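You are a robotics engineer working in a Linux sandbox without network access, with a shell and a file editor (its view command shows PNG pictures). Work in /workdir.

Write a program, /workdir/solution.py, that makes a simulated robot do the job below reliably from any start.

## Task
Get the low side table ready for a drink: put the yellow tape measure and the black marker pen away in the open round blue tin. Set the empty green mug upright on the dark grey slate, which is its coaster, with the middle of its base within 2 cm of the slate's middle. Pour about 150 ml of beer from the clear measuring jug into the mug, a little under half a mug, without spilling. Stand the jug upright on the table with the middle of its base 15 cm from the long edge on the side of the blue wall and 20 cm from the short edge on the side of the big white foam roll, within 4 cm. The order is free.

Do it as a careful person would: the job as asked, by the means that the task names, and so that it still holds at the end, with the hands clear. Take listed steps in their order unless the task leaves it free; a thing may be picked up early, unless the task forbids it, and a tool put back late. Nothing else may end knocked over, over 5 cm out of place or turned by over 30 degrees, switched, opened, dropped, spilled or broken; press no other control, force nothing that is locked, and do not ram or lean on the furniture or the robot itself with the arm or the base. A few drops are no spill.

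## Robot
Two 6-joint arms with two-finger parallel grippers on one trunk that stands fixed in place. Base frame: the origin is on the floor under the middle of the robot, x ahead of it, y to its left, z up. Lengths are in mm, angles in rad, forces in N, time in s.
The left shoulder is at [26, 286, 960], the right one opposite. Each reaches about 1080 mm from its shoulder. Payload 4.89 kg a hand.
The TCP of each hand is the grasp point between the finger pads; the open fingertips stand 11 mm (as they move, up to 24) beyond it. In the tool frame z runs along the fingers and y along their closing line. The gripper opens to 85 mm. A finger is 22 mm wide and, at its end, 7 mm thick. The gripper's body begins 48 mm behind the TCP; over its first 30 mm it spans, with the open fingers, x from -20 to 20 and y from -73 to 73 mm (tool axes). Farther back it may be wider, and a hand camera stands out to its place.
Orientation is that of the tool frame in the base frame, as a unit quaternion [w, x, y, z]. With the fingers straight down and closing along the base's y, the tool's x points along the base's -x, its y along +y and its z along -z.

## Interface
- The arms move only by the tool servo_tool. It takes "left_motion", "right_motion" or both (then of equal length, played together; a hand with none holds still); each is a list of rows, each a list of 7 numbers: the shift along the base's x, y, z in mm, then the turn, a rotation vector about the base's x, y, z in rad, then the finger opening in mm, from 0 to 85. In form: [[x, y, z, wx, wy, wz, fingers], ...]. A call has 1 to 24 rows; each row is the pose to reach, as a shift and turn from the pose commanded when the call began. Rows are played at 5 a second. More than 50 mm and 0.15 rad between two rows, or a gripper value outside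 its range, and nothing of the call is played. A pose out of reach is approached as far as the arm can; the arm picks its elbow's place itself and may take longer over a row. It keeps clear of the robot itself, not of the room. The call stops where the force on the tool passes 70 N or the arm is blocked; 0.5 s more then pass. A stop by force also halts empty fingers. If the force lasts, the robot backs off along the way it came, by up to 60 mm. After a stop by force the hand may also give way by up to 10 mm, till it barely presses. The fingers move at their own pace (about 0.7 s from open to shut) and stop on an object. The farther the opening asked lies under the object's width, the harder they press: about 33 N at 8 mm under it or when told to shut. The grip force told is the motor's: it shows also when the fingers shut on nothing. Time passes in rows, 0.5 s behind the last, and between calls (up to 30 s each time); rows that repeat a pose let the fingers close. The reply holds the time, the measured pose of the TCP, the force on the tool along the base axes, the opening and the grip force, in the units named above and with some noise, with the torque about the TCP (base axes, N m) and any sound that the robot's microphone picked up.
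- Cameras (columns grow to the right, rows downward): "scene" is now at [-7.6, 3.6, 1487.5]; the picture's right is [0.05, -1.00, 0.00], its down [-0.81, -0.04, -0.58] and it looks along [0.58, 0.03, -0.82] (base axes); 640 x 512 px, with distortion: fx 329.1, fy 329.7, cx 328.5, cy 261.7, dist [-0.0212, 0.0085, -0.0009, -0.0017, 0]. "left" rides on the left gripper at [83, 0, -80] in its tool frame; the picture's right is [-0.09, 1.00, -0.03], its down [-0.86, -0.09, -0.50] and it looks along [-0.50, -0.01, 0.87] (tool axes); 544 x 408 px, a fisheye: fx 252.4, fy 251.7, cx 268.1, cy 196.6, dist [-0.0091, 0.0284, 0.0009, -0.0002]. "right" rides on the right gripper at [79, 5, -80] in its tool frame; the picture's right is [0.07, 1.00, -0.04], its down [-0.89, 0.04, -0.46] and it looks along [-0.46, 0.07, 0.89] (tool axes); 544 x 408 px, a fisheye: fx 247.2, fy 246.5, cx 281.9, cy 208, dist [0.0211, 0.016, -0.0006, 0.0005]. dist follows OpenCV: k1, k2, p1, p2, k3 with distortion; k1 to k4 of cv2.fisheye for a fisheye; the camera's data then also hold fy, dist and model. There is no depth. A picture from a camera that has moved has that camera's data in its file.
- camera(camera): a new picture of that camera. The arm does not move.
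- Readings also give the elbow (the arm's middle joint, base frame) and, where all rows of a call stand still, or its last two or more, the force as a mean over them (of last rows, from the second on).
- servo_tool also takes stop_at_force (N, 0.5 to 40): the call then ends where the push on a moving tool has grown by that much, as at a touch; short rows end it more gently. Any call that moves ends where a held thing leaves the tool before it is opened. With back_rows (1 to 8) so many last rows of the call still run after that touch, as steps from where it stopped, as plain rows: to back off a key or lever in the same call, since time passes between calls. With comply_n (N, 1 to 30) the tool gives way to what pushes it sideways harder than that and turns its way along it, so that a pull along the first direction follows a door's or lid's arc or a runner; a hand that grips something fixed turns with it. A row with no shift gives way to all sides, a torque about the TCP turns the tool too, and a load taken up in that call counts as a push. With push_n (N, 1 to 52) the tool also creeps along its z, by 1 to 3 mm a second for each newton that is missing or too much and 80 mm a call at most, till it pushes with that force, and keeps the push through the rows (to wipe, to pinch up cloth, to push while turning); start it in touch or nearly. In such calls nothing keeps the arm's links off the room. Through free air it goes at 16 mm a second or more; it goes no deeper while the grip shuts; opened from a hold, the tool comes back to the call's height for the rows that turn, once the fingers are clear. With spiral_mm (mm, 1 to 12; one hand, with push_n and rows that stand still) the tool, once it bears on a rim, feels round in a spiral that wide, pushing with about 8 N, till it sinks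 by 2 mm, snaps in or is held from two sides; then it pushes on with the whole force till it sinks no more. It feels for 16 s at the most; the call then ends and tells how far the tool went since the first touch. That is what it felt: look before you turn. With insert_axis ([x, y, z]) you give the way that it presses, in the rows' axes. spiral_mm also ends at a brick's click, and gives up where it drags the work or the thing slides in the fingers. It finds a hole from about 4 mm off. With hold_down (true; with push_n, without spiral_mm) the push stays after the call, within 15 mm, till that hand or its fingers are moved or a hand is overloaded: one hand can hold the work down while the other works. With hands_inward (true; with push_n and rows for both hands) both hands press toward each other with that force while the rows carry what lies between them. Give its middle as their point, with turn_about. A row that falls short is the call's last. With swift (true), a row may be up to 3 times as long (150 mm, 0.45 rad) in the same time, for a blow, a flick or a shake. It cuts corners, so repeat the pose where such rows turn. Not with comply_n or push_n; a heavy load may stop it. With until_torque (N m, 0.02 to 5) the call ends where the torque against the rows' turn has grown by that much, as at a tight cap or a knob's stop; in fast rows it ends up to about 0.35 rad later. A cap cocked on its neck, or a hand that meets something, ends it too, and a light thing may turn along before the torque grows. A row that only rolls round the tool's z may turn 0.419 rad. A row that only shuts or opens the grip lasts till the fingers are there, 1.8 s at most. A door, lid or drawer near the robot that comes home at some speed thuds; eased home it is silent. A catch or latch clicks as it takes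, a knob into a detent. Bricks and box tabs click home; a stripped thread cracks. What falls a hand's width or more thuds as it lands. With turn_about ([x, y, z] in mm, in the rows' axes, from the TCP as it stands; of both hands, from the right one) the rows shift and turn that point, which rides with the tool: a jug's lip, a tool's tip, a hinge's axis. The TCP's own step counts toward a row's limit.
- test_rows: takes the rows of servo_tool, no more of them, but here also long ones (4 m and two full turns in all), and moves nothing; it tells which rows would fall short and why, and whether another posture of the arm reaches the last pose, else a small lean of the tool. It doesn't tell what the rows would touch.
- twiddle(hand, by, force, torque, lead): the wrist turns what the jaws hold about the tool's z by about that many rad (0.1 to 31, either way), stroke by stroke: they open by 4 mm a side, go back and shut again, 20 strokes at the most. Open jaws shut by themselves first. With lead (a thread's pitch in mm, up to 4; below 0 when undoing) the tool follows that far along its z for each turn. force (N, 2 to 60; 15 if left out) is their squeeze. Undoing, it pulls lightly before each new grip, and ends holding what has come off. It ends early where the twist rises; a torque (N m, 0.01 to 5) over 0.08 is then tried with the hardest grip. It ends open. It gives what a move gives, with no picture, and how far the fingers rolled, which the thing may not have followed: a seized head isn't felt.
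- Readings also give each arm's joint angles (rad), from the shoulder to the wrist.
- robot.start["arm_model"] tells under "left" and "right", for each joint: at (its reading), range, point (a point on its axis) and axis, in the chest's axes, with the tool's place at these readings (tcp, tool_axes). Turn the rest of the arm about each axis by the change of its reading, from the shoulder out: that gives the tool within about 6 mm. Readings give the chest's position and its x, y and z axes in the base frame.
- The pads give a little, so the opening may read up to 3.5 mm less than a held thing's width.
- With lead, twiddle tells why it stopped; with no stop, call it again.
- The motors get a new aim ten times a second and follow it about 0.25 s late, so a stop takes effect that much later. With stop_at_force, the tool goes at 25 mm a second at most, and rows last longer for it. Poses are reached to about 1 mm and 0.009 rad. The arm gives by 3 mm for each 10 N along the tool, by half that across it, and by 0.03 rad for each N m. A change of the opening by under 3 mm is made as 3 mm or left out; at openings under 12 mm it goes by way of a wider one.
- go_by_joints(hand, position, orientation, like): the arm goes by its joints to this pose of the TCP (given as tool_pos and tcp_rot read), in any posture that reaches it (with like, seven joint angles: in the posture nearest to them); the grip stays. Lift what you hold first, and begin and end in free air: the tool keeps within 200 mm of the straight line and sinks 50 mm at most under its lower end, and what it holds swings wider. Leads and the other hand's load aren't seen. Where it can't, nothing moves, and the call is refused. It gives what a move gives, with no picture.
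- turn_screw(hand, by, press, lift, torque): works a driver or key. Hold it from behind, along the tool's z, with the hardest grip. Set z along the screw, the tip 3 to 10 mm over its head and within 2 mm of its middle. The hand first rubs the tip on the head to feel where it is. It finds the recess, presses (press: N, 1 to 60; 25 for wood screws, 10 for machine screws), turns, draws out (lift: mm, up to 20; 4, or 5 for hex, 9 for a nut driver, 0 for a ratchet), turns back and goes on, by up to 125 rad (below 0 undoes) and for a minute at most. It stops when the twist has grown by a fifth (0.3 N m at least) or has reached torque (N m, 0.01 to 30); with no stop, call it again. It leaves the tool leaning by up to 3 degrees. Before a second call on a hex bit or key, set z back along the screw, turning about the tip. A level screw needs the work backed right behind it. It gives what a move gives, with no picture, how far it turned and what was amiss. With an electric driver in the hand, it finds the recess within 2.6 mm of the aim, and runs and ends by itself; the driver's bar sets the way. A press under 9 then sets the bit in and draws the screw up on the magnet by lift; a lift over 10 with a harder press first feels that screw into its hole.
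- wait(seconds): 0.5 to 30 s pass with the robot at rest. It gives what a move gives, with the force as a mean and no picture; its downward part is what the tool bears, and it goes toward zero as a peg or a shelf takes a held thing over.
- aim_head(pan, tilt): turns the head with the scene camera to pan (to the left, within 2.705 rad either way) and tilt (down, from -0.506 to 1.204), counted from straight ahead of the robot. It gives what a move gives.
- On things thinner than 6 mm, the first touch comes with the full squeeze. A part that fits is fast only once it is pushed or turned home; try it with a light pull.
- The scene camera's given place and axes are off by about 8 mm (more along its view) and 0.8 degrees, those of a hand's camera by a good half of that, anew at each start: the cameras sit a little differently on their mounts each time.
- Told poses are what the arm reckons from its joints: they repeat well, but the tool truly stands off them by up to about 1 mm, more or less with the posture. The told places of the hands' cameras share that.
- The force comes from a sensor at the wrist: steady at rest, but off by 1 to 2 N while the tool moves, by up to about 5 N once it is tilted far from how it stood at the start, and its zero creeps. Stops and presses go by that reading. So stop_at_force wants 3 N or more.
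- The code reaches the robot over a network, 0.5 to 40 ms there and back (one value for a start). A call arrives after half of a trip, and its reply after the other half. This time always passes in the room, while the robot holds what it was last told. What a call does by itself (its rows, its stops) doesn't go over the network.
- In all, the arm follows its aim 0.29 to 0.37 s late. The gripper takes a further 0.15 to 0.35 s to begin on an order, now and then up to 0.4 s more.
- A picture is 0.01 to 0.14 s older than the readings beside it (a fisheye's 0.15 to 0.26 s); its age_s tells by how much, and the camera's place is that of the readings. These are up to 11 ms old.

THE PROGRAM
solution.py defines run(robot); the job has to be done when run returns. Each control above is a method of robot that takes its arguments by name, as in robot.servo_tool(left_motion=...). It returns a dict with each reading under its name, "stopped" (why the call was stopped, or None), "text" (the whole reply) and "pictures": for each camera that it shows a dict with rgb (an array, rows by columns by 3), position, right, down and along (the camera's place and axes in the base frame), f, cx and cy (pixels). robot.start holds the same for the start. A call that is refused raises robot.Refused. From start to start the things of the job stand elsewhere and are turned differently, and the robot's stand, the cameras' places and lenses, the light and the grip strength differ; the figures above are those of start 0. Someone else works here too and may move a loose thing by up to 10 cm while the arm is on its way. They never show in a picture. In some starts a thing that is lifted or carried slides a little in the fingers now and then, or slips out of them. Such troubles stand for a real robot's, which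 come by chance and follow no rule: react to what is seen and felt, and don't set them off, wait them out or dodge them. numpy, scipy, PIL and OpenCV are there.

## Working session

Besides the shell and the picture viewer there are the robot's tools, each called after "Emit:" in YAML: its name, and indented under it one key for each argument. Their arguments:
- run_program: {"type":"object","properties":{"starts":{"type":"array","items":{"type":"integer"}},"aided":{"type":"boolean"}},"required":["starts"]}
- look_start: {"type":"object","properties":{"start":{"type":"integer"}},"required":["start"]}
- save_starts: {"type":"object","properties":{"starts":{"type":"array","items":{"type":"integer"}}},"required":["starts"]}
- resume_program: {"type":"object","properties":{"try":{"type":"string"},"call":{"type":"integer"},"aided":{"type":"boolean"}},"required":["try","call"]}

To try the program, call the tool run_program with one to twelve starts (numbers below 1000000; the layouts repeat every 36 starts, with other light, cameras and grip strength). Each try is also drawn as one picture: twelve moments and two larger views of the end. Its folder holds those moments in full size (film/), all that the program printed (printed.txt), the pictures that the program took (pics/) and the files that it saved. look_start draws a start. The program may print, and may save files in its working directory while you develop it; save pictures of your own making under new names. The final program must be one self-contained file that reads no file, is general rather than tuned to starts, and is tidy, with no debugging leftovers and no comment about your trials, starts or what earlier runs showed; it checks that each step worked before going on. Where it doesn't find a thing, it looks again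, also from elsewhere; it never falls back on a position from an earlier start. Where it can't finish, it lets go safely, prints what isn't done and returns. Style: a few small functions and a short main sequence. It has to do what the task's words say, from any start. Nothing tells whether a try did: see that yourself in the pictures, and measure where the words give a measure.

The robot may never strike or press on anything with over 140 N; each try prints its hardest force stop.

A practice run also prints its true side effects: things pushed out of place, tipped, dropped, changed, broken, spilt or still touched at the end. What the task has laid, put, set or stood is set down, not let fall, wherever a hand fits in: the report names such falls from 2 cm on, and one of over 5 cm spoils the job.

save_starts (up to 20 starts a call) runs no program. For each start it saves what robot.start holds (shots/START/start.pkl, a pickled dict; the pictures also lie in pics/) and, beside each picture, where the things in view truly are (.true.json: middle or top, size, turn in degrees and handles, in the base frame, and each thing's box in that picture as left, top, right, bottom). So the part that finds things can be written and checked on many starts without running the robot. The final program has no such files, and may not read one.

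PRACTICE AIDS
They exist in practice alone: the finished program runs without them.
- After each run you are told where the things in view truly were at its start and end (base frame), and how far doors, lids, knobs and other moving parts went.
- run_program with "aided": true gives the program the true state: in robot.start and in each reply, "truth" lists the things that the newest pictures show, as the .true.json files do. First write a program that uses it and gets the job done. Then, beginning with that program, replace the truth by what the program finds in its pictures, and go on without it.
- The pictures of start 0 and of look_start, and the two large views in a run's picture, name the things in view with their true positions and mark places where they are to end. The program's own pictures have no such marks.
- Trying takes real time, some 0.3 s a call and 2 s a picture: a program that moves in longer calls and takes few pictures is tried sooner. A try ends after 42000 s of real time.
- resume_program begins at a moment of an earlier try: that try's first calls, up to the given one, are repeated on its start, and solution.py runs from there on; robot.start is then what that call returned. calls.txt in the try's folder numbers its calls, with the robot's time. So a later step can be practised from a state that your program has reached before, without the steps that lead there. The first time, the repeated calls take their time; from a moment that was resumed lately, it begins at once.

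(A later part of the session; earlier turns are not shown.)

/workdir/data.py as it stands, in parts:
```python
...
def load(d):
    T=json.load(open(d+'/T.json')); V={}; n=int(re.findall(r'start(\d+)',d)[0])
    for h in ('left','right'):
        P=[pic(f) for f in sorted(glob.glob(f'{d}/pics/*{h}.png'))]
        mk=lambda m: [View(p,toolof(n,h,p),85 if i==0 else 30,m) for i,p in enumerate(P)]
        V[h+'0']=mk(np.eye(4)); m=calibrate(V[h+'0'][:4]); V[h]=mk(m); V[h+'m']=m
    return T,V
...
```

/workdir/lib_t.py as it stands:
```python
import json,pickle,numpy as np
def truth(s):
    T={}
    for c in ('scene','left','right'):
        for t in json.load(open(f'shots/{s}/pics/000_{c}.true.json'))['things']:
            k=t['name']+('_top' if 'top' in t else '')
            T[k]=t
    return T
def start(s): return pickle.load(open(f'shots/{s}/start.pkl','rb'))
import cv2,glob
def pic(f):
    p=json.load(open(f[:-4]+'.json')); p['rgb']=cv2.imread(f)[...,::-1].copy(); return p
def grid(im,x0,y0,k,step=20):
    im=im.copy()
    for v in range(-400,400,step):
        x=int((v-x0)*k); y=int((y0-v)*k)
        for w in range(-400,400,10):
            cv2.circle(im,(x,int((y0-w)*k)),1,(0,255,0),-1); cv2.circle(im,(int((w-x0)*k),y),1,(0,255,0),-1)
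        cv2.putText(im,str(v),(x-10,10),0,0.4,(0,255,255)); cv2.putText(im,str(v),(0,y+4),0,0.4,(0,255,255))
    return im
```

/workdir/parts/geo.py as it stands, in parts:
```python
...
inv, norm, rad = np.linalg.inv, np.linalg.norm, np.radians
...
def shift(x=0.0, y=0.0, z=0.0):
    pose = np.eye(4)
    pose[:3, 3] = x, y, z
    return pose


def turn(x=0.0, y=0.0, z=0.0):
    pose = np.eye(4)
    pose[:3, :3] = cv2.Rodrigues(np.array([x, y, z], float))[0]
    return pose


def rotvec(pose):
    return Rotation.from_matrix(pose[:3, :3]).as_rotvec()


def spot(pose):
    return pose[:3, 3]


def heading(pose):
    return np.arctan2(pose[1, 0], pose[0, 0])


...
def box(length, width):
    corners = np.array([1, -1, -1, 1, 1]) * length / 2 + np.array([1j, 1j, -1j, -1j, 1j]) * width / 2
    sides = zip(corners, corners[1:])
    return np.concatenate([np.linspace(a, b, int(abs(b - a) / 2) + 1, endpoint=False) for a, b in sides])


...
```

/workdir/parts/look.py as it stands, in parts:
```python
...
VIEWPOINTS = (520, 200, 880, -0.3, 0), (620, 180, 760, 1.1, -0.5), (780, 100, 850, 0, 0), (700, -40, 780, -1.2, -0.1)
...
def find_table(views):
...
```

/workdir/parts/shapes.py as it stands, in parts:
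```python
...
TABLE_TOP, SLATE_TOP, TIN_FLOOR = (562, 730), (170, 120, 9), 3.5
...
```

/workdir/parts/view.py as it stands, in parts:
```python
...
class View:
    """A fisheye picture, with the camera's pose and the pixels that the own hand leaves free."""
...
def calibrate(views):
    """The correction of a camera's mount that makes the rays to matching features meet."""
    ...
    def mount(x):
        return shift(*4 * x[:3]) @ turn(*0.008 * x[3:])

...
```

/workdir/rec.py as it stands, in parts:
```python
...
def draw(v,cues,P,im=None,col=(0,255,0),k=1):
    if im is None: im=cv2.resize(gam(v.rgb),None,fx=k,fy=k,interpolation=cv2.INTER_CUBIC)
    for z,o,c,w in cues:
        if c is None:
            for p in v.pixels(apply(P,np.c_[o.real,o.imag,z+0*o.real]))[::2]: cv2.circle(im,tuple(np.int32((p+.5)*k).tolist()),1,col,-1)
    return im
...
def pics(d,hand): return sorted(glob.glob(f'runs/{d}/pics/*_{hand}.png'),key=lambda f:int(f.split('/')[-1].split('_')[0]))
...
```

Emit:
run_program:
  starts: [1812,1802,1818,1808,1831,1813,1807,1816,1821,1823,1826,1822]

```text
start 1812: the program ran to its end; ended at 888 s after 553 calls; force stops 0; side effects: none; picture: runs/036_start1812/film.png
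truly, at the start (base frame, mm): tape measure middle [636.0, 220.0, 474.0], turned 179.0 degrees; biscuit tin middle [800.0, 125.0, 479.0], turned -3.0 degrees; marker pen middle [548.0, -138.0, 445.0], turned -3.0 degrees; mug middle [684.0, -269.0, 484.0], turned -3.0 degrees; slate top [550.0, 87.0, 446.0], turned 169.0 degrees; measuring jug middle [763.0, -77.0, 509.0], turned 18.0 degrees; low side table top [727.0, 59.0, 437.0], turned -3.0 degrees; plastic strip coil middle [677.0, 309.0, 477.0], turned 48.0 degrees; dark cabinet left door middle [783.0, 598.0, 824.0], turned to 0.0 degrees (shut 0.0, open 100.0); tape measure lock middle [681.0, 219.0, 477.0], slid to 0.1 (shut 0.0, open 8.0); torch button middle [520.0, 355.0, 474.0], slid to -0.0 (shut 0.0, open 2.0); lid middle [891.0, 320.0, 454.0], turned -3.0 degrees; orange torch middle [524.0, 349.0, 457.0], turned 122.0 degrees; slate middle [550.0, 87.0, 441.0], turned 169.0 degrees
truly, at the end (base frame, mm): tape measure middle [781.0, 117.0, 478.0], turned 119.0 degrees; biscuit tin middle [800.0, 125.0, 479.0], turned -3.0 degrees; marker pen middle [815.0, 139.0, 449.0], turned 27.0 degrees; mug middle [535.0, 86.0, 493.0], turned -178.0 degrees; slate top [550.0, 87.0, 446.0], turned 169.0 degrees; measuring jug middle [862.0, -104.0, 509.0], turned 22.0 degrees; low side table top [727.0, 59.0, 437.0], turned -3.0 degrees
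truly, parts that move: dark cabinet left door turns from 0 (shut) to 100 (open) degrees: 0 at the start, 0 to 0 on the way, 0 at the end; tape measure lock slides from 0 (shut) to 8 (open) mm: 0.1 at the start, 0.1 to 0.2 on the way, 0.2 at the end; torch button slides from 0 (shut) to 2 (open) mm: -0 at the start, -0 to -0 on the way, -0 at the end; dark cabinet right door turns from 0 (shut) to 100 (open) degrees: 0 at the start, 0 to 0 on the way, 0 at the end; measuring tape slides from 0 (shut) to 204 (open) mm: -0 at the start, -0 to -0 on the way, -0 at the end; kitchen spray trigger turns from 0 (shut) to 19 (open) degrees: -0 at the start, -0 to -0 on the way, -0 at the end; tool case lid turns from 0 (shut) to 105 (open) degrees: -0 at the start, -0 to -0 on the way, -0 at the end
put pen away: the marker pen has left the fingers
put tape away: the tape measure has been moved
put tape away: the tape measure has slipped in the fingers
set mug on slate: the mug has been moved
about 157 ml of beer are poured
done: put pen away
done: put tape away
done: set mug on slate
done: pour beer
done: stand jug aside

start 1802: the program ran to its end; ended at 642 s after 404 calls; force stops 0; side effects: none; picture: runs/036_start1802/film.png
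truly, at the start (base frame, mm): tape measure middle [547.0, 100.0, 482.0], turned 52.0 degrees; biscuit tin middle [853.0, 8.0, 487.0], turned -5.0 degrees; marker pen middle [595.0, -248.0, 453.0], turned -5.0 degrees; mug middle [771.0, -379.0, 492.0], turned -5.0 degrees; slate top [631.0, -70.0, 454.0], turned 110.0 degrees; measuring jug middle [780.0, -206.0, 517.0], turned -97.0 degrees; low side table top [778.0, -56.0, 445.0], turned -5.0 degrees; marker cap middle [593.0, -297.0, 454.0], turned -5.0 degrees; dark cabinet left door middle [848.0, 481.0, 832.0], turned to 0.0 degrees (shut 0.0, open 100.0); plastic strip coil middle [738.0, 167.0, 481.0], turned 2.0 degrees; tape measure lock middle [520.0, 65.0, 485.0], slid to 0.1 (shut 0.0, open 8.0); orange torch middle [600.0, 222.0, 465.0], turned 37.0 degrees
truly, at the end (base frame, mm): tape measure middle [882.0, 2.0, 486.0], turned 113.0 degrees; biscuit tin middle [853.0, 8.0, 487.0], turned -5.0 degrees; marker pen middle [837.0, 5.0, 457.0], turned 20.0 degrees; mug middle [614.0, -70.0, 501.0], turned 176.0 degrees; slate top [631.0, -70.0, 454.0], turned 110.0 degrees; measuring jug middle [892.0, -242.0, 517.0], turned -98.0 degrees; low side table top [778.0, -56.0, 445.0], turned -5.0 degrees
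truly, parts that move: dark cabinet left door turns from 0 (shut) to 100 (open) degrees: 0 at the start, 0 to 0 on the way, 0 at the end; tape measure lock slides from 0 (shut) to 8 (open) mm: 0.1 at the start, 0.1 to 0.1 on the way, 0.1 at the end; measuring tape slides from 0 (shut) to 204 (open) mm: -0 at the start, -0 to -0 on the way, -0 at the end; torch button slides from 0 (shut) to 2 (open) mm: -0 at the start, -0 to -0 on the way, -0 at the end; tool case lid turns from 0 (shut) to 105 (open) degrees: -0 at the start, -0 to -0 on the way, -0 at the end; dark cabinet right door turns from 0 (shut) to 100 (open) degrees: 0 at the start, 0 to 0 on the way, 0 at the end; kitchen spray trigger turns from 0 (shut) to 19 (open) degrees: -0 at the start, -0 to -0 on the way, -0 at the end
about 148 ml of beer are poured
done: put pen away
done: put tape away
done: set mug on slate
done: pour beer
done: stand jug aside

start 1818: the program ran to its end; ended at 693 s after 434 calls; force stops 0; side effects: none; picture: runs/036_start1818/film.png
truly, at the start (base frame, mm): tape measure middle [652.0, 120.0, 483.0], turned -19.0 degrees; biscuit tin middle [846.0, 29.0, 489.0], turned -4.0 degrees; marker pen middle [591.0, -230.0, 454.0], turned -4.0 degrees; mug middle [776.0, -349.0, 494.0], turned -4.0 degrees; slate top [562.0, -35.0, 455.0], turned 30.0 degrees; measuring jug middle [970.0, -224.0, 519.0], turned 68.0 degrees; low side table top [772.0, -36.0, 446.0], turned -4.0 degrees; plastic strip coil middle [731.0, 211.0, 485.0], turned 37.0 degrees; tape measure lock middle [610.0, 134.0, 486.0], slid to 0.1 (shut 0.0, open 8.0); torch button middle [574.0, 268.0, 484.0], slid to -0.0 (shut 0.0, open 2.0); orange torch middle [572.0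, 261.0, 466.0], turned 67.0 degrees; dark cabinet left door middle [836.0, 502.0, 833.0], turned to 0.0 degrees (shut 0.0, open 100.0); marker cap middle [590.0, -278.0, 455.0], turned -4.0 degrees; lid middle [940.0, 223.0, 463.0], turned -4.0 degrees; slate middle [562.0, -35.0, 451.0], turned 30.0 degrees
truly, at the end (base frame, mm): tape measure middle [873.0, 31.0, 487.0], turned -79.0 degrees; biscuit tin middle [847.0, 29.0, 489.0], turned -4.0 degrees; marker pen middle [831.0, 31.0, 458.0], turned 9.0 degrees; mug middle [547.0, -33.0, 503.0], turned 178.0 degrees; measuring jug middle [903.0, -211.0, 519.0], turned -47.0 degrees; low side table top [772.0, -36.0, 446.0], turned -4.0 degrees
truly, parts that move: tape measure lock slides from 0 (shut) to 8 (open) mm: 0.1 at the start, 0.1 to 0.2 on the way, 0.2 at the end; torch button slides from 0 (shut) to 2 (open) mm: -0 at the start, -0 to -0 on the way, -0 at the end; dark cabinet left door turns from 0 (shut) to 100 (open) degrees: 0 at the start, 0 to 0 on the way, 0 at the end; tool case lid turns from 0 (shut) to 105 (open) degrees: -0 at the start, -0 to -0 on the way, -0 at the end; measuring tape slides from 0 (shut) to 204 (open) mm: -0 at the start, -0 to -0 on the way, -0 at the end; kitchen spray trigger turns from 0 (shut) to 19 (open) degrees: -0 at the start, -0 to -0 on the way, -0 at the end; receiver carton flap turns from 0 (shut) to 150 (open) degrees: 17.3 at the start, 17.3 to 17.3 on the way, 17.3 at the end
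about 150 ml of beer are poured
done: put pen away
done: put tape away
done: set mug on slate
done: pour beer
done: stand jug aside

start 1808: the program ran to its end; ended at 791 s after 500 calls; force stops 0; side effects: none; picture: runs/036_start1808/film.png
truly, at the start (base frame, mm): tape measure middle [574.0, 227.0, 471.0], turned 67.0 degrees; biscuit tin middle [873.0, 108.0, 476.0], turned -3.0 degrees; marker pen middle [619.0, -153.0, 442.0], turned -3.0 degrees; mug middle [856.0, -129.0, 481.0], turned -3.0 degrees; slate top [596.0, 39.0, 443.0], turned 31.0 degrees; measuring jug middle [998.0, -158.0, 506.0], turned -98.0 degrees; low side table top [798.0, 42.0, 434.0], turned -3.0 degrees; marker cap middle [618.0, -202.0, 443.0], turned -3.0 degrees; torch button middle [617.0, 359.0, 471.0], slid to -0.0 (shut 0.0, open 2.0); tape measure lock middle [557.0, 186.0, 474.0], slid to 0.1 (shut 0.0, open 8.0); plastic strip coil middle [710.0, 251.0, 476.0], turned -25.0 degrees; orange torch middle [617.0, 352.0, 454.0], turned 87.0 degrees; measuring tape middle [569.0, 215.0, 440.0], slid to -0.0 (shut 0.0, open 204.0); dark cabinet left door middle [858.0, 581.0, 821.0], turned to 0.0 degrees (shut 0.0, open 100.0); slate middle [596.0, 39.0, 438.0], turned 31.0 degrees; packing foam roll middle [580.0, -608.0, 445.0], turned -3.0 degrees
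truly, at the end (base frame, mm): tape measure middle [851.0, 110.0, 475.0], turned 96.0 degrees; biscuit tin middle [873.0, 108.0, 476.0], turned -3.0 degrees; marker pen middle [890.0, 116.0, 446.0], turned 5.0 degrees; mug middle [580.0, 39.0, 490.0], turned 174.0 degrees; slate top [596.0, 39.0, 443.0], turned 31.0 degrees; measuring jug middle [929.0, -133.0, 506.0], turned -44.0 degrees; low side table top [798.0, 42.0, 434.0], turned -3.0 degrees
truly, parts that move: torch button slides from 0 (shut) to 2 (open) mm: -0 at the start, -0 to -0 on the way, -0 at the end; tape measure lock slides from 0 (shut) to 8 (open) mm: 0.1 at the start, 0.1 to 0.1 on the way, 0.1 at the end; measuring tape slides from 0 (shut) to 204 (open) mm: -0 at the start, -0 to -0 on the way, -0 at the end; dark cabinet left door turns from 0 (shut) to 100 (open) degrees: 0 at the start, 0 to 0 on the way, 0 at the end; tool case lid turns from 0 (shut) to 105 (open) degrees: -0 at the start, -0 to -0 on the way, -0 at the end; dark cabinet right door turns from 0 (shut) to 100 (open) degrees: 0 at the start, 0 to 0 on the way, 0 at the end
set mug on slate: the mug has been moved
pour beer: the jug has been moved
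about 148 ml of beer are poured
done: put pen away
done: put tape away
done: set mug on slate
done: pour beer
done: stand jug aside

start 1831: the program ran to its end; ended at 655 s after 408 calls; force stops 0; side effects: none; picture: runs/036_start1831/film.png
truly, at the start (base frame, mm): tape measure middle [529.0, 246.0, 479.0], turned 33.0 degrees; biscuit tin middle [799.0, 166.0, 485.0], turned 1.0 degrees; marker pen middle [566.0, -114.0, 450.0], turned 1.0 degrees; mug middle [642.0, -237.0, 490.0], turned 1.0 degrees; slate top [543.0, 95.0, 451.0], turned -16.0 degrees; measuring jug middle [792.0, -86.0, 515.0], turned 78.0 degrees; low side table top [730.0, 95.0, 442.0], turned 1.0 degrees; tape measure lock middle [492.0, 222.0, 482.0], slid to 0.1 (shut 0.0, open 8.0); plastic strip coil middle [639.0, 360.0, 484.0], turned -1.0 degrees; torch button middle [489.0, 371.0, 480.0], slid to -0.0 (shut 0.0, open 2.0); dark cabinet left door middle [748.0, 636.0, 829.0], turned to 0.0 degrees (shut 0.0, open 100.0); marker cap middle [569.0, -162.0, 451.0], turned 1.0 degrees; orange torch middle [486.0, 365.0, 462.0], turned 69.0 degrees; measuring tape middle [518.0, 239.0, 448.0], slid to -0.0 (shut 0.0, open 204.0)
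truly, at the end (base frame, mm): tape measure middle [782.0, 151.0, 483.0], turned -58.0 degrees; biscuit tin middle [799.0, 166.0, 485.0], turned 1.0 degrees; marker pen middle [811.0, 180.0, 454.0], turned 29.0 degrees; mug middle [525.0, 94.0, 499.0], turned -175.0 degrees; slate top [543.0, 95.0, 451.0], turned -16.0 degrees; measuring jug middle [874.0, -65.0, 515.0], turned -9.0 degrees; low side table top [730.0, 95.0, 442.0], turned 1.0 degrees
truly, parts that move: tape measure lock slides from 0 (shut) to 8 (open) mm: 0.1 at the start, 0.1 to 0.1 on the way, 0.1 at the end; torch button slides from 0 (shut) to 2 (open) mm: -0 at the start, -0 to -0 on the way, -0 at the end; dark cabinet left door turns from 0 (shut) to 100 (open) degrees: 0 at the start, 0 to 0 on the way, 0 at the end; measuring tape slides from 0 (shut) to 204 (open) mm: -0 at the start, -0 to -0 on the way, -0 at the end; dark cabinet right door turns from 0 (shut) to 100 (open) degrees: 0 at the start, 0 to 0 on the way, 0 at the end; kitchen spray trigger turns from 0 (shut) to 19 (open) degrees: -0 at the start, -0 to -0 on the way, -0 at the end
about 157 ml of beer are poured
done: put pen away
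done: put tape away
done: set mug on slate
done: pour beer
done: stand jug aside

start 1813: the program ran to its end; ended at 892 s after 576 calls; force stops 0; side effects: none; picture: runs/036_start1813/film.png
truly, at the start (base frame, mm): tape measure middle [651.0, 203.0, 474.0], turned 4.0 degrees; biscuit tin middle [851.0, 129.0, 479.0], turned 0.0 degrees; marker pen middle [614.0, -148.0, 445.0], turned 0.0 degrees; mug middle [695.0, -263.0, 484.0], turned 0.0 degrees; slate top [654.0, 39.0, 446.0], turned -104.0 degrees; measuring jug middle [856.0, -209.0, 509.0], turned 86.0 degrees; low side table top [781.0, 59.0, 437.0], turned 0.0 degrees; tape measure lock middle [607.0, 201.0, 477.0], slid to 0.1 (shut 0.0, open 8.0); orange torch middle [582.0, 309.0, 457.0], turned 106.0 degrees; plastic strip coil middle [725.0, 328.0, 474.0], turned 5.0 degrees; dark cabinet left door middle [806.0, 600.0, 823.0], turned to 0.0 degrees (shut 0.0, open 100.0); marker cap middle [617.0, -196.0, 445.0], turned 0.0 degrees; packing foam roll middle [604.0, -604.0, 447.0], turned 0.0 degrees
truly, at the end (base frame, mm): tape measure middle [828.0, 123.0, 478.0], turned -85.0 degrees; biscuit tin middle [851.0, 129.0, 479.0], turned 0.0 degrees; marker pen middle [868.0, 134.0, 449.0], turned 3.0 degrees; mug middle [638.0, 36.0, 493.0], turned -178.0 degrees; slate top [654.0, 39.0, 446.0], turned -104.0 degrees; measuring jug middle [893.0, -97.0, 509.0], turned 176.0 degrees; low side table top [781.0, 59.0, 437.0], turned 0.0 degrees
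truly, parts that move: tape measure lock slides from 0 (shut) to 8 (open) mm: 0.1 at the start, 0.1 to 0.1 on the way, 0.1 at the end; dark cabinet left door turns from 0 (shut) to 100 (open) degrees: 0 at the start, 0 to 0 on the way, 0 at the end; torch button slides from 0 (shut) to 2 (open) mm: -0 at the start, -0 to -0 on the way, -0 at the end; dark cabinet right door turns from 0 (shut) to 100 (open) degrees: 0 at the start, 0 to 0 on the way, 0 at the end; measuring tape slides from 0 (shut) to 204 (open) mm: -0 at the start, -0 to -0 on the way, -0 at the end; tool case lid turns from 0 (shut) to 105 (open) degrees: -0 at the start, -0 to -0 on the way, -0 at the end; kitchen spray trigger turns from 0 (shut) to 19 (open) degrees: -0 at the start, -0 to -0 on the way, -0 at the end
pour beer: the readings of the beer's level differ
pour beer: the readings of the beer's level differ
pour beer: the readings of the beer's level differ
pour beer: the readings of the beer's level differ
pour beer: the readings of the beer's level differ
pour beer: the readings of the beer's level differ
done: put pen away
done: put tape away
done: set mug on slate
NOT DONE: pour beer
done: stand jug aside

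start 1807: the program ran to its end; ended at 651 s after 402 calls; force stops 0; side effects: none; picture: runs/036_start1807/film.png
truly, at the start (base frame, mm): tape measure middle [549.0, 242.0, 486.0], turned 13.0 degrees; biscuit tin middle [801.0, 189.0, 492.0], turned 6.0 degrees; marker pen middle [596.0, -112.0, 457.0], turned 6.0 degrees; mug middle [682.0, -156.0, 497.0], turned 6.0 degrees; slate top [594.0, 31.0, 458.0], turned -172.0 degrees; measuring jug middle [806.0, -82.0, 522.0], turned 6.0 degrees; low side table top [739.0, 112.0, 449.0], turned 6.0 degrees; dark cabinet left door middle [706.0, 652.0, 836.0], turned to 0.0 degrees (shut 0.0, open 100.0); plastic strip coil middle [654.0, 359.0, 487.0], turned 9.0 degrees; tape measure lock middle [506.0, 233.0, 489.0], slid to 0.1 (shut 0.0, open 8.0); orange torch middle [527.0, 360.0, 469.0], turned 141.0 degrees; marker cap middle [604.0, -159.0, 458.0], turned 6.0 degrees
truly, at the end (base frame, mm): tape measure middle [780.0, 187.0, 490.0], turned 103.0 degrees; biscuit tin middle [801.0, 189.0, 492.0], turned 6.0 degrees; marker pen middle [818.0, 197.0, 461.0], turned -166.0 degrees; mug middle [580.0, 29.0, 506.0], turned -171.0 degrees; slate top [594.0, 31.0, 458.0], turned -172.0 degrees; measuring jug middle [895.0, -44.0, 522.0], turned -55.0 degrees; low side table top [739.0, 112.0, 449.0], turned 6.0 degrees
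truly, parts that move: dark cabinet left door turns from 0 (shut) to 100 (open) degrees: 0 at the start, 0 to 0 on the way, 0 at the end; tape measure lock slides from 0 (shut) to 8 (open) mm: 0.1 at the start, 0.1 to 0.1 on the way, 0.1 at the end; torch button slides from 0 (shut) to 2 (open) mm: -0 at the start, -0 to -0 on the way, -0 at the end; dark cabinet right door turns from 0 (shut) to 100 (open) degrees: 0 at the start, 0 to 0 on the way, 0 at the end; measuring tape slides from 0 (shut) to 204 (open) mm: -0 at the start, -0 to -0 on the way, -0 at the end; kitchen spray trigger turns from 0 (shut) to 19 (open) degrees: -0 at the start, -0 to -0 on the way, -0 at the end; tool case lid turns from 0 (shut) to 105 (open) degrees: -0 at the start, -0 to -0 on the way, -0 at the end
about 148 ml of beer are poured
done: put pen away
done: put tape away
done: set mug on slate
done: pour beer
done: stand jug aside

start 1816: the program ran to its end; ended at 639 s after 404 calls; force stops 0; side effects: none; picture: runs/036_start1816/film.png
truly, at the start (base frame, mm): tape measure middle [630.0, 112.0, 479.0], turned -58.0 degrees; biscuit tin middle [779.0, 42.0, 484.0], turned -6.0 degrees; marker pen middle [514.0, -209.0, 450.0], turned -6.0 degrees; mug middle [607.0, -210.0, 489.0], turned -6.0 degrees; slate top [479.0, 25.0, 451.0], turned 100.0 degrees; measuring jug middle [741.0, -263.0, 514.0], turned -90.0 degrees; low side table top [702.0, -21.0, 442.0], turned -6.0 degrees; tape measure lock middle [607.0, 150.0, 482.0], slid to 0.1 (shut 0.0, open 8.0); plastic strip coil middle [651.0, 261.0, 482.0], turned 47.0 degrees; dark cabinet left door middle [785.0, 514.0, 829.0], turned to 0.0 degrees (shut 0.0, open 100.0); torch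 button middle [522.0, 294.0, 479.0], slid to -0.0 (shut 0.0, open 2.0); orange torch middle [518.0, 289.0, 462.0], turned 49.0 degrees; lid middle [879.0, 232.0, 459.0], turned -6.0 degrees; marker cap middle [512.0, -257.0, 451.0], turned -6.0 degrees; lot sticker middle [885.0, -364.0, 442.0], turned -6.0 degrees; slate middle [479.0, 25.0, 446.0], turned 100.0 degrees
truly, at the end (base frame, mm): tape measure middle [758.0, 38.0, 483.0], turned -89.0 degrees; biscuit tin middle [779.0, 42.0, 484.0], turned -6.0 degrees; marker pen middle [797.0, 47.0, 454.0], turned -1.0 degrees; mug middle [461.0, 24.0, 498.0], turned 176.0 degrees; slate top [479.0, 25.0, 451.0], turned 100.0 degrees; measuring jug middle [813.0, -208.0, 514.0], turned -90.0 degrees; low side table top [702.0, -21.0, 442.0], turned -6.0 degrees
truly, parts that move: tape measure lock slides from 0 (shut) to 8 (open) mm: 0.1 at the start, 0.1 to 0.1 on the way, 0.1 at the end; dark cabinet left door turns from 0 (shut) to 100 (open) degrees: 0 at the start, 0 to 0 on the way, 0 at the end; torch button slides from 0 (shut) to 2 (open) mm: -0 at the start, -0 to -0 on the way, -0 at the end; dark cabinet right door turns from 0 (shut) to 100 (open) degrees: 0 at the start, 0 to 0 on the way, 0 at the end; measuring tape slides from 0 (shut) to 204 (open) mm: -0 at the start, -0 to -0 on the way, -0 at the end; kitchen spray trigger turns from 0 (shut) to 19 (open) degrees: -0 at the start, -0 to -0 on the way, -0 at the end
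about 155 ml of beer are poured
done: put pen away
done: put tape away
done: set mug on slate
done: pour beer
done: stand jug aside

start 1821: the program ran to its end; ended at 639 s after 403 calls; force stops 0; side effects: none; picture: runs/036_start1821/film.png
truly, at the start (base frame, mm): tape measure middle [565.0, 114.0, 481.0], turned -32.0 degrees; biscuit tin middle [801.0, 30.0, 486.0], turned -3.0 degrees; marker pen middle [548.0, -231.0, 452.0], turned -3.0 degrees; mug middle [793.0, -371.0, 491.0], turned -3.0 degrees; slate top [571.0, -53.0, 453.0], turned 10.0 degrees; measuring jug middle [760.0, -238.0, 516.0], turned -3.0 degrees; low side table top [727.0, -36.0, 444.0], turned -3.0 degrees; dark cabinet left door middle [787.0, 503.0, 830.0], turned to 0.0 degrees (shut 0.0, open 100.0); marker cap middle [548.0, -280.0, 452.0], turned -3.0 degrees; plastic strip coil middle [693.0, 187.0, 484.0], turned 9.0 degrees; tape measure lock middle [527.0, 138.0, 484.0], slid to 0.1 (shut 0.0, open 8.0); packing foam roll middle [510.0, -686.0, 430.0], turned -3.0 degrees; torch button middle [531.0, 272.0, 481.0], slid to -0.0 (shut 0.0, open 2.0); orange torch middle [527.0, 267.0, 463.0], turned 50.0 degrees
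truly, at the end (base frame, mm): tape measure middle [785.0, 18.0, 485.0], turned -63.0 degrees; biscuit tin middle [801.0, 30.0, 486.0], turned -3.0 degrees; marker pen middle [817.0, 41.0, 456.0], turned 24.0 degrees; mug middle [555.0, -55.0, 500.0], turned 179.0 degrees; measuring jug middle [863.0, -202.0, 516.0], turned -5.0 degrees; low side table top [727.0, -36.0, 444.0], turned -3.0 degrees
truly, parts that move: dark cabinet left door turns from 0 (shut) to 100 (open) degrees: 0 at the start, 0 to 0 on the way, 0 at the end; tape measure lock slides from 0 (shut) to 8 (open) mm: 0.1 at the start, 0.1 to 0.1 on the way, 0.1 at the end; torch button slides from 0 (shut) to 2 (open) mm: -0 at the start, -0 to -0 on the way, -0 at the end; dark cabinet right door turns from 0 (shut) to 100 (open) degrees: 0 at the start, 0 to 0 on the way, 0 at the end; measuring tape slides from 0 (shut) to 204 (open) mm: -0 at the start, -0 to -0 on the way, -0 at the end; tool case lid turns from 0 (shut) to 105 (open) degrees: -0 at the start, -0 to -0 on the way, -0 at the end; kitchen spray trigger turns from 0 (shut) to 19 (open) degrees: -0 at the start, -0 to -0 on the way, -0 at the end
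about 154 ml of beer are poured
done: put pen away
done: put tape away
done: set mug on slate
done: pour beer
done: stand jug aside

start 1823: the program ran to its end; ended at 670 s after 409 calls; force stops 0; side effects: none; picture: runs/036_start1823/film.png
truly, at the start (base frame, mm): tape measure middle [590.0, 233.0, 478.0], turned -64.0 degrees; biscuit tin middle [816.0, 184.0, 484.0], turned 3.0 degrees; marker pen middle [552.0, -90.0, 449.0], turned 3.0 degrees; mug middle [560.0, -210.0, 489.0], turned 3.0 degrees; slate top [500.0, 55.0, 450.0], turned 19.0 degrees; measuring jug middle [779.0, -112.0, 514.0], turned -91.0 degrees; low side table top [710.0, 123.0, 441.0], turned 3.0 degrees; plastic strip coil middle [636.0, 342.0, 481.0], turned -45.0 degrees; dark cabinet left door middle [711.0, 665.0, 828.0], turned to 0.0 degrees (shut 0.0, open 100.0); tape measure lock middle [571.0, 273.0, 481.0], slid to 0.1 (shut 0.0, open 8.0); torch button middle [491.0, 370.0, 479.0], slid to -0.0 (shut 0.0, open 2.0); marker cap middle [557.0, -139.0, 450.0], turned 3.0 degrees; orange torch middle [495.0, 365.0, 461.0], turned 134.0 degrees; lot sticker middle [942.0, -189.0, 441.0], turned 3.0 degrees
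truly, at the end (base frame, mm): tape measure middle [805.0, 157.0, 482.0], turned 116.0 degrees; biscuit tin middle [816.0, 184.0, 484.0], turned 3.0 degrees; marker pen middle [830.0, 195.0, 453.0], turned 23.0 degrees; mug middle [484.0, 53.0, 498.0], turned -175.0 degrees; slate top [500.0, 55.0, 450.0], turned 19.0 degrees; measuring jug middle [844.0, -44.0, 514.0], turned -91.0 degrees; low side table top [710.0, 123.0, 441.0], turned 3.0 degrees
truly, parts that move: dark cabinet left door turns from 0 (shut) to 100 (open) degrees: 0 at the start, 0 to 0 on the way, 0 at the end; tape measure lock slides from 0 (shut) to 8 (open) mm: 0.1 at the start, 0.1 to 0.1 on the way, 0.1 at the end; torch button slides from 0 (shut) to 2 (open) mm: -0 at the start, -0 to -0 on the way, -0 at the end; dark cabinet right door turns from 0 (shut) to 100 (open) degrees: 0 at the start, 0 to 0 on the way, 0 at the end; tool case lid turns from 0 (shut) to 105 (open) degrees: -0 at the start, -0 to -0 on the way, -0 at the end; kitchen spray trigger turns from 0 (shut) to 19 (open) degrees: -0 at the start, -0 to -0 on the way, -0 at the end
about 162 ml of beer are poured
done: put pen away
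done: put tape away
done: set mug on slate
done: pour beer
done: stand jug aside

start 1826: the program ran to its end; ended at 1319 s after 740 calls; force stops 0; side effects: none; picture: runs/036_start1826/film.png
truly, at the start (base frame, mm): tape measure middle [660.0, 127.0, 467.0], turned -6.0 degrees; biscuit tin middle [844.0, 95.0, 473.0], turned -3.0 degrees; marker pen middle [592.0, -169.0, 438.0], turned -3.0 degrees; mug middle [682.0, -205.0, 478.0], turned -3.0 degrees; slate top [612.0, 13.0, 439.0], turned 135.0 degrees; measuring jug middle [837.0, -217.0, 503.0], turned -104.0 degrees; low side table top [770.0, 28.0, 430.0], turned -3.0 degrees; dark cabinet left door middle [826.0, 567.0, 817.0], turned to 0.0 degrees (shut 0.0, open 100.0); plastic strip coil middle [709.0, 262.0, 467.0], turned 31.0 degrees; marker cap middle [592.0, -217.0, 439.0], turned -3.0 degrees; tape measure lock middle [616.0, 132.0, 470.0], slid to 0.1 (shut 0.0, open 8.0); orange torch middle [546.0, 342.0, 450.0], turned 65.0 degrees
truly, at the end (base frame, mm): tape measure middle [846.0, 120.0, 471.0], turned 1.0 degrees; biscuit tin middle [844.0, 95.0, 473.0], turned -3.0 degrees; marker pen middle [603.0, -156.0, 438.0], turned 42.0 degrees; mug middle [594.0, 12.0, 487.0], turned -179.0 degrees; measuring jug middle [885.0, -154.0, 503.0], turned -105.0 degrees; low side table top [770.0, 28.0, 430.0], turned -3.0 degrees
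truly, parts that move: dark cabinet left door turns from 0 (shut) to 100 (open) degrees: 0 at the start, 0 to 0 on the way, 0 at the end; tape measure lock slides from 0 (shut) to 8 (open) mm: 0.1 at the start, 0.1 to 0.1 on the way, 0.1 at the end; dark cabinet right door turns from 0 (shut) to 100 (open) degrees: 0 at the start, 0 to 0 on the way, 0 at the end; measuring tape slides from 0 (shut) to 204 (open) mm: -0 at the start, -0 to -0 on the way, -0 at the end; torch button slides from 0 (shut) to 2 (open) mm: -0 at the start, -0 to -0 on the way, -0 at the end; kitchen spray trigger turns from 0 (shut) to 19 (open) degrees: -0 at the start, -0 to -0 on the way, -0 at the end
put pen away: the fingers met something over the marker pen
put pen away: the fingers met something over the marker pen
put pen away: the fingers met something over the marker pen
put pen away: the fingers met something over the marker pen
put pen away: the fingers met something over the marker pen
put pen away: the fingers met something over the marker pen
about 155 ml of beer are poured
put pen away: the marker pen does not stay at its place
put pen away: the marker pen does not stay at its place
NOT DONE: put pen away
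done: put tape away
done: set mug on slate
done: pour beer
done: stand jug aside

start 1822: the program ran to its end; ended at 631 s after 402 calls; force stops 0; side effects: none; picture: runs/036_start1822/film.png
truly, at the start (base frame, mm): tape measure middle [497.0, 188.0, 477.0], turned 86.0 degrees; biscuit tin middle [870.0, 75.0, 483.0], turned 93.0 degrees; marker pen middle [570.0, -177.0, 448.0], turned 1.0 degrees; mug middle [668.0, -292.0, 488.0], turned 1.0 degrees; slate top [581.0, 57.0, 449.0], turned -152.0 degrees; measuring jug middle [781.0, -169.0, 513.0], turned 1.0 degrees; low side table top [735.0, 31.0, 440.0], turned 1.0 degrees; plastic strip coil middle [611.0, 271.0, 481.0], turned -38.0 degrees; marker cap middle [572.0, -225.0, 449.0], turned 1.0 degrees; tape measure lock middle [494.0, 143.0, 480.0], slid to 0.1 (shut 0.0, open 8.0); torch button middle [512.0, 336.0, 478.0], slid to -0.0 (shut 0.0, open 2.0); dark cabinet left door middle [757.0, 572.0, 827.0], turned to 0.0 degrees (shut 0.0, open 100.0); orange torch middle [513.0, 329.0, 460.0], turned 99.0 degrees; measuring tape middle [496.0, 174.0, 446.0], slid to -0.0 (shut 0.0, open 204.0); slate middle [581.0, 57.0, 445.0], turned -152.0 degrees; packing foam roll middle [562.0, -633.0, 453.0], turned 1.0 degrees
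truly, at the end (base frame, mm): tape measure middle [844.0, 70.0, 481.0], turned 115.0 degrees; biscuit tin middle [870.0, 75.0, 483.0], turned 93.0 degrees; marker pen middle [881.0, 90.0, 452.0], turned 23.0 degrees; mug middle [562.0, 56.0, 497.0], turned -173.0 degrees; slate top [581.0, 57.0, 449.0], turned -152.0 degrees; measuring jug middle [879.0, -126.0, 513.0], turned 1.0 degrees; low side table top [735.0, 31.0, 440.0], turned 1.0 degrees
truly, parts that move: tape measure lock slides from 0 (shut) to 8 (open) mm: 0.1 at the start, 0.1 to 0.1 on the way, 0.1 at the end; torch button slides from 0 (shut) to 2 (open) mm: -0 at the start, -0 to -0 on the way, -0 at the end; dark cabinet left door turns from 0 (shut) to 100 (open) degrees: 0 at the start, 0 to 0 on the way, 0 at the end; measuring tape slides from 0 (shut) to 204 (open) mm: -0 at the start, -0 to -0 on the way, -0 at the end; tool case lid turns from 0 (shut) to 105 (open) degrees: -0 at the start, -0 to -0 on the way, -0 at the end; kitchen spray trigger turns from 0 (shut) to 19 (open) degrees: -0 at the start, -0 to -0 on the way, -0 at the end; dark cabinet right door turns from 0 (shut) to 100 (open) degrees: 0 at the start, 0 to 0 on the way, 0 at the end
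about 144 ml of beer are poured
done: put pen away
done: put tape away
done: set mug on slate
done: pour beer
done: stand jug aside
```

```bash
cd /workdir && cat >> rec.py <<'E'
def cam(j):
    C=shift(*j['position']); C[:3,:3]=np.array([j['right'],j['down'],j['along']]).T; return C
def J(f): return json.load(open(f[:-4]+'.json'))
def num(f): return int(f.split('/')[-1].split('_')[0])
class Cam:
    """Saved pictures of one hand of a run, with tool poses and mount."""
    def __init__(s,d,hand):
        fs=pics(d,hand); CT=inv(turn(y=np.pi))@cam(J(fs[0])); s.fs=fs=fs[1:]; ps=[]; sd=1 if hand=='left' else -1
        for f in fs[:4]:
            T=cam(J(f)); R=T[:3,:3]@CT[:3,:3].T
            for x,y,z,_,_ in VIEWPOINTS:
                p=R.T@(spot(T)-[x+.2,sd*y,z+.2])
                if norm(p-[81,0,-80])<20: ps.append(p)
        CT[:3,3]=np.mean(ps,0); s.CT=CT; s.M=np.eye(4); s.by={num(f):f for f in fs}
        s.M=calibrate([s.view(num(f)) for f in fs[:10]])
    def tool(s,n): return cam(J(s.by[n]))@inv(s.CT)
    def args(s,n,w=85,M=None):
        j=J(s.by[n]); j['rgb']=cv2.imread(s.by[n])[...,::-1]; return j,s.tool(n),w,s.M if M is None else M
    def view(s,n,w=85,M=None): return View(*s.args(n,w,M))
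    def list(s,a=0,b=9999): print(' '.join('%d%s'%(n,np.int32(spot(s.tool(n)))) for n in s.by if a<=n<=b))
E
cat > t.py <<'E'
from rec import *
d='036_start1826'
L,R=Cam(d,'left'),Cam(d,'right')
L.list(0,130); R.list(0,130)
for c in (L,R):
    for k in (4,7,10):
        M=calibrate([c.view(num(f),85,np.eye(4)) for f in c.fs[:k]]); print(k,spot(M),np.degrees(rotvec(M)))
        if k==4: c.M4=M
for nm,vs in (('M4',[c.view(num(f),85,c.M4) for c in (L,R) for f in c.fs[:4]]),('M10',[c.view(num(f)) for c in (L,R) for f in c.fs[:4]])):
    T=find_table(vs); print(nm,spot(T),np.degrees(heading(T)))
ims=[draw(v,[(0,box(*TABLE_TOP)[::3],None,1)],T) for v in vs]
cv2.imwrite('m.png',cv2.resize(np.vstack([np.hstack(ims[:4]),np.hstack(ims[4:])]),None,fx=.8,fy=.8))
E
OMP_NUM_THREADS=1 python3 t.py
```

```text
5[520 200 880] 9[619 180 760] 13[780  99 849] 17[699 -39 780] 41[934 183 733] 44[876  78 734] 48[819 -27 734] 52[484 118 907] 56[583  98 787] 60[743  17 877] 64[ 663 -122  807] 96[ 591 -172  561] 105[931 184 735] 109[873  78 736] 112[816 -26 736] 130[ 591 -173  561]
22[ 519 -199  880] 26[ 620 -179  760] 30[ 779 -100  850] 34[700  40 780] 69[ 483 -281  906] 73[ 583 -262  788] 76[ 743 -181  876] 80[663 -41 807] 84[ 624 -293  681] 87[ 625 -174  680] 90[624 -53 681] 118[ 626 -292  681] 121[ 626 -172  680] 124[627 -52 681]
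4 [17.4 13.4 28.2] [-0.5 -0.2 -1.4]
7 [-1.   8.9  9.4] [ 0.1  0.4 -0.1]
10 [-0.3  8.1 10.4] [ 0.1  0.3 -0.2]
4 [-2.  -2.5  1.5] [0.1 0.4 0.1]
7 [-2.4 -2.8  2.3] [0.1 0.4 0.1]
10 [-2.1 -2.5  2.2] [0.1 0.4 0.1]
M4 [767.7  34.7 429. ] -2.851767207582962
M10 [766.7  33.1 429. ] -3.125224337077217
```

View /workdir/m.png

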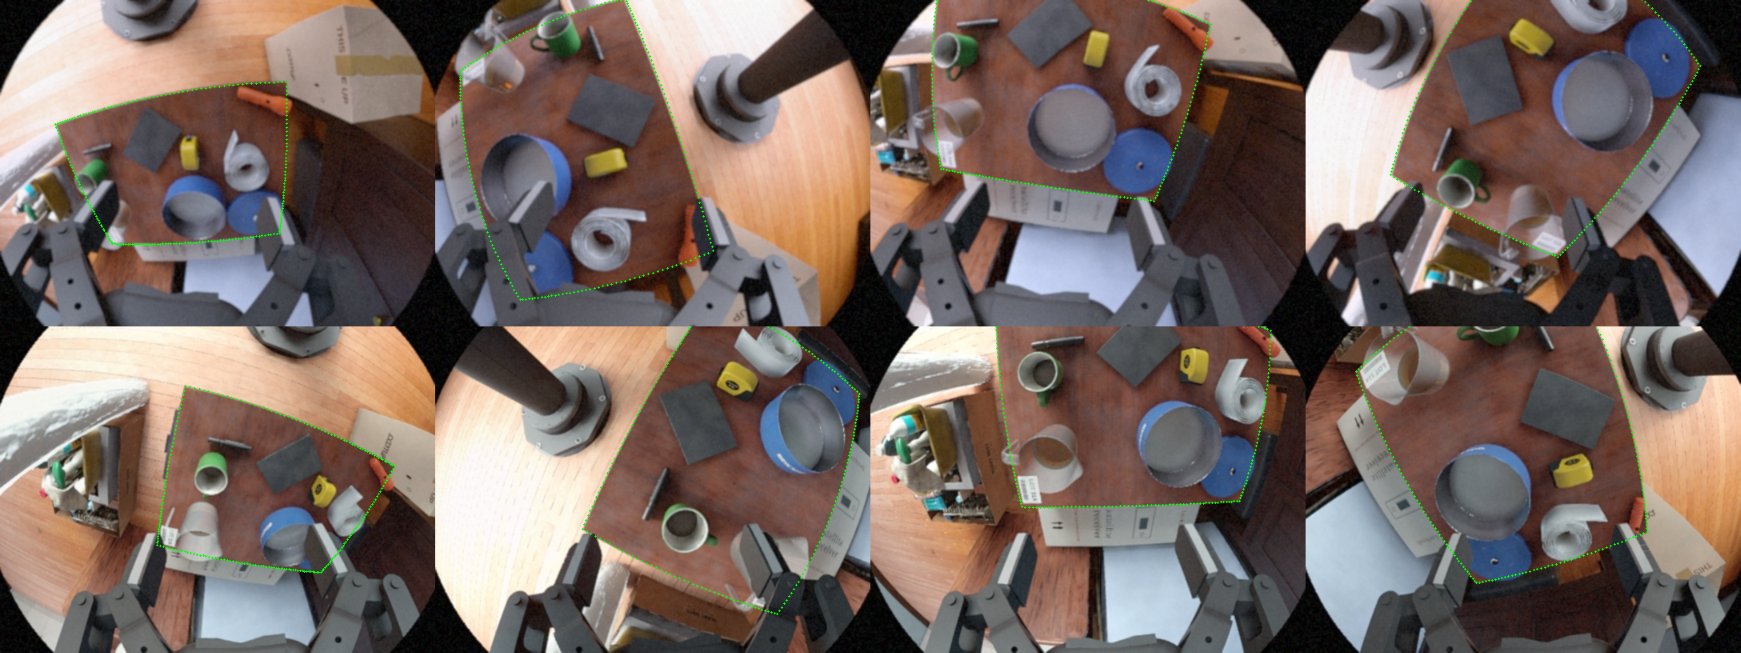

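```bash
cd /workdir && cat mkall.sh; cat mock*.py | head -120; cat > t.py <<'E'
from rec import *
d='036_start1826'
L,R=Cam(d,'left'),Cam(d,'right')
L.list(520,680); R.list(520,680)
E
OMP_NUM_THREADS=1 python3 t.py
```

```text
(python3 mk.py $(seq 0 17) > a.txt 2>&1 & python3 mk.py $(seq 18 35) > b.txt 2>&1; wait); cat a.txt b.txt | cut -c1-220 | awk '/^[0-9]/{n=0} n++<2'
import sys,numpy as np,runpy
from lib_t import *
from scipy.spatial.transform import Rotation
class Mock:
    Refused=RuntimeError
    def __init__(s,n,M):
        s.M=M; s.start=start(n); s.start['truth']=list(truth(n).values()); s.r=dict(s.start); s.a={h:M['Arm'](s,h) for h in ('left','right')}; s.calls=0
        for h in s.a: s.r[h+'_mean force']=[0,0,0]
    def servo_tool(s,**k):
        s.calls+=1
        for h,a in s.a.items():
            if h+'_motion' in k:
                rows=np.array(k[h+'_motion']); d=np.diff(np.r_[np.zeros((1,7)),rows],axis=0)
                assert np.linalg.norm(d[:,:3],axis=1).max()<50
                Rs=Rotation.from_rotvec(np.r_[np.zeros((1,3)),rows[:,3:6]]); assert (Rs[1:]*Rs[:-1].inv()).magnitude().max()<0.15
                p0=a.pose.copy()
                for r in rows:
                    a.pose=s.M['turn'](*r[3:6])@p0; a.pose[:3,3]=p0[:3,3]+r[:3]; a.angles=a.chain.solve(a.pose,a.angles)[0]
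                s.r[h+'_tool_pos']=list(a.pose[:3,3]); s.r[h+'_tcp_rot']=np.roll(Rotation.from_matrix(a.pose[:3,:3]).as_quat(),1); s.r[h+'_joint angles']=np.insert(a.angles,2,0)
        return dict(s.r)
    def wait(s,**k): return dict(s.r)
    camera=aim_head=wait
if __name__=='__main__':
    M=runpy.run_path('solution.py'); m=Mock(int(sys.argv[1]),M); M['run'](m); print('ok',m.calls)
533[933 184 735] 536[875  78 736] 539[818 -26 736] 542[932 207 728] 545[875 101 729] 548[818  -3 728] 553[933 207 728] 556[876 101 728] 559[819  -3 728] 563[933 184 735] 566[875  79 736] 569[817 -26 736] 600[934 183 736] 603[876  79 736] 606[819 -26 736] 637[933 183 736] 640[876  79 736] 643[817 -26 736] 676[933 207 728] 679[874 101 728]
522[645  13 754] 525[645 133 755] 574[ 627 -292  681] 577[ 626 -172  680] 580[627 -53 681] 583[ 591 -173  560] 587[ 590 -173  456] 611[ 730 -283  681] 614[ 730 -163  681] 617[730 -43 681] 621[ 696 -163  561] 625[ 696 -163  456] 649[ 641 -278  680] 652[ 640 -158  681] 655[640 -38 681] 658[ 606 -158  560] 662[ 606 -158  457]
```

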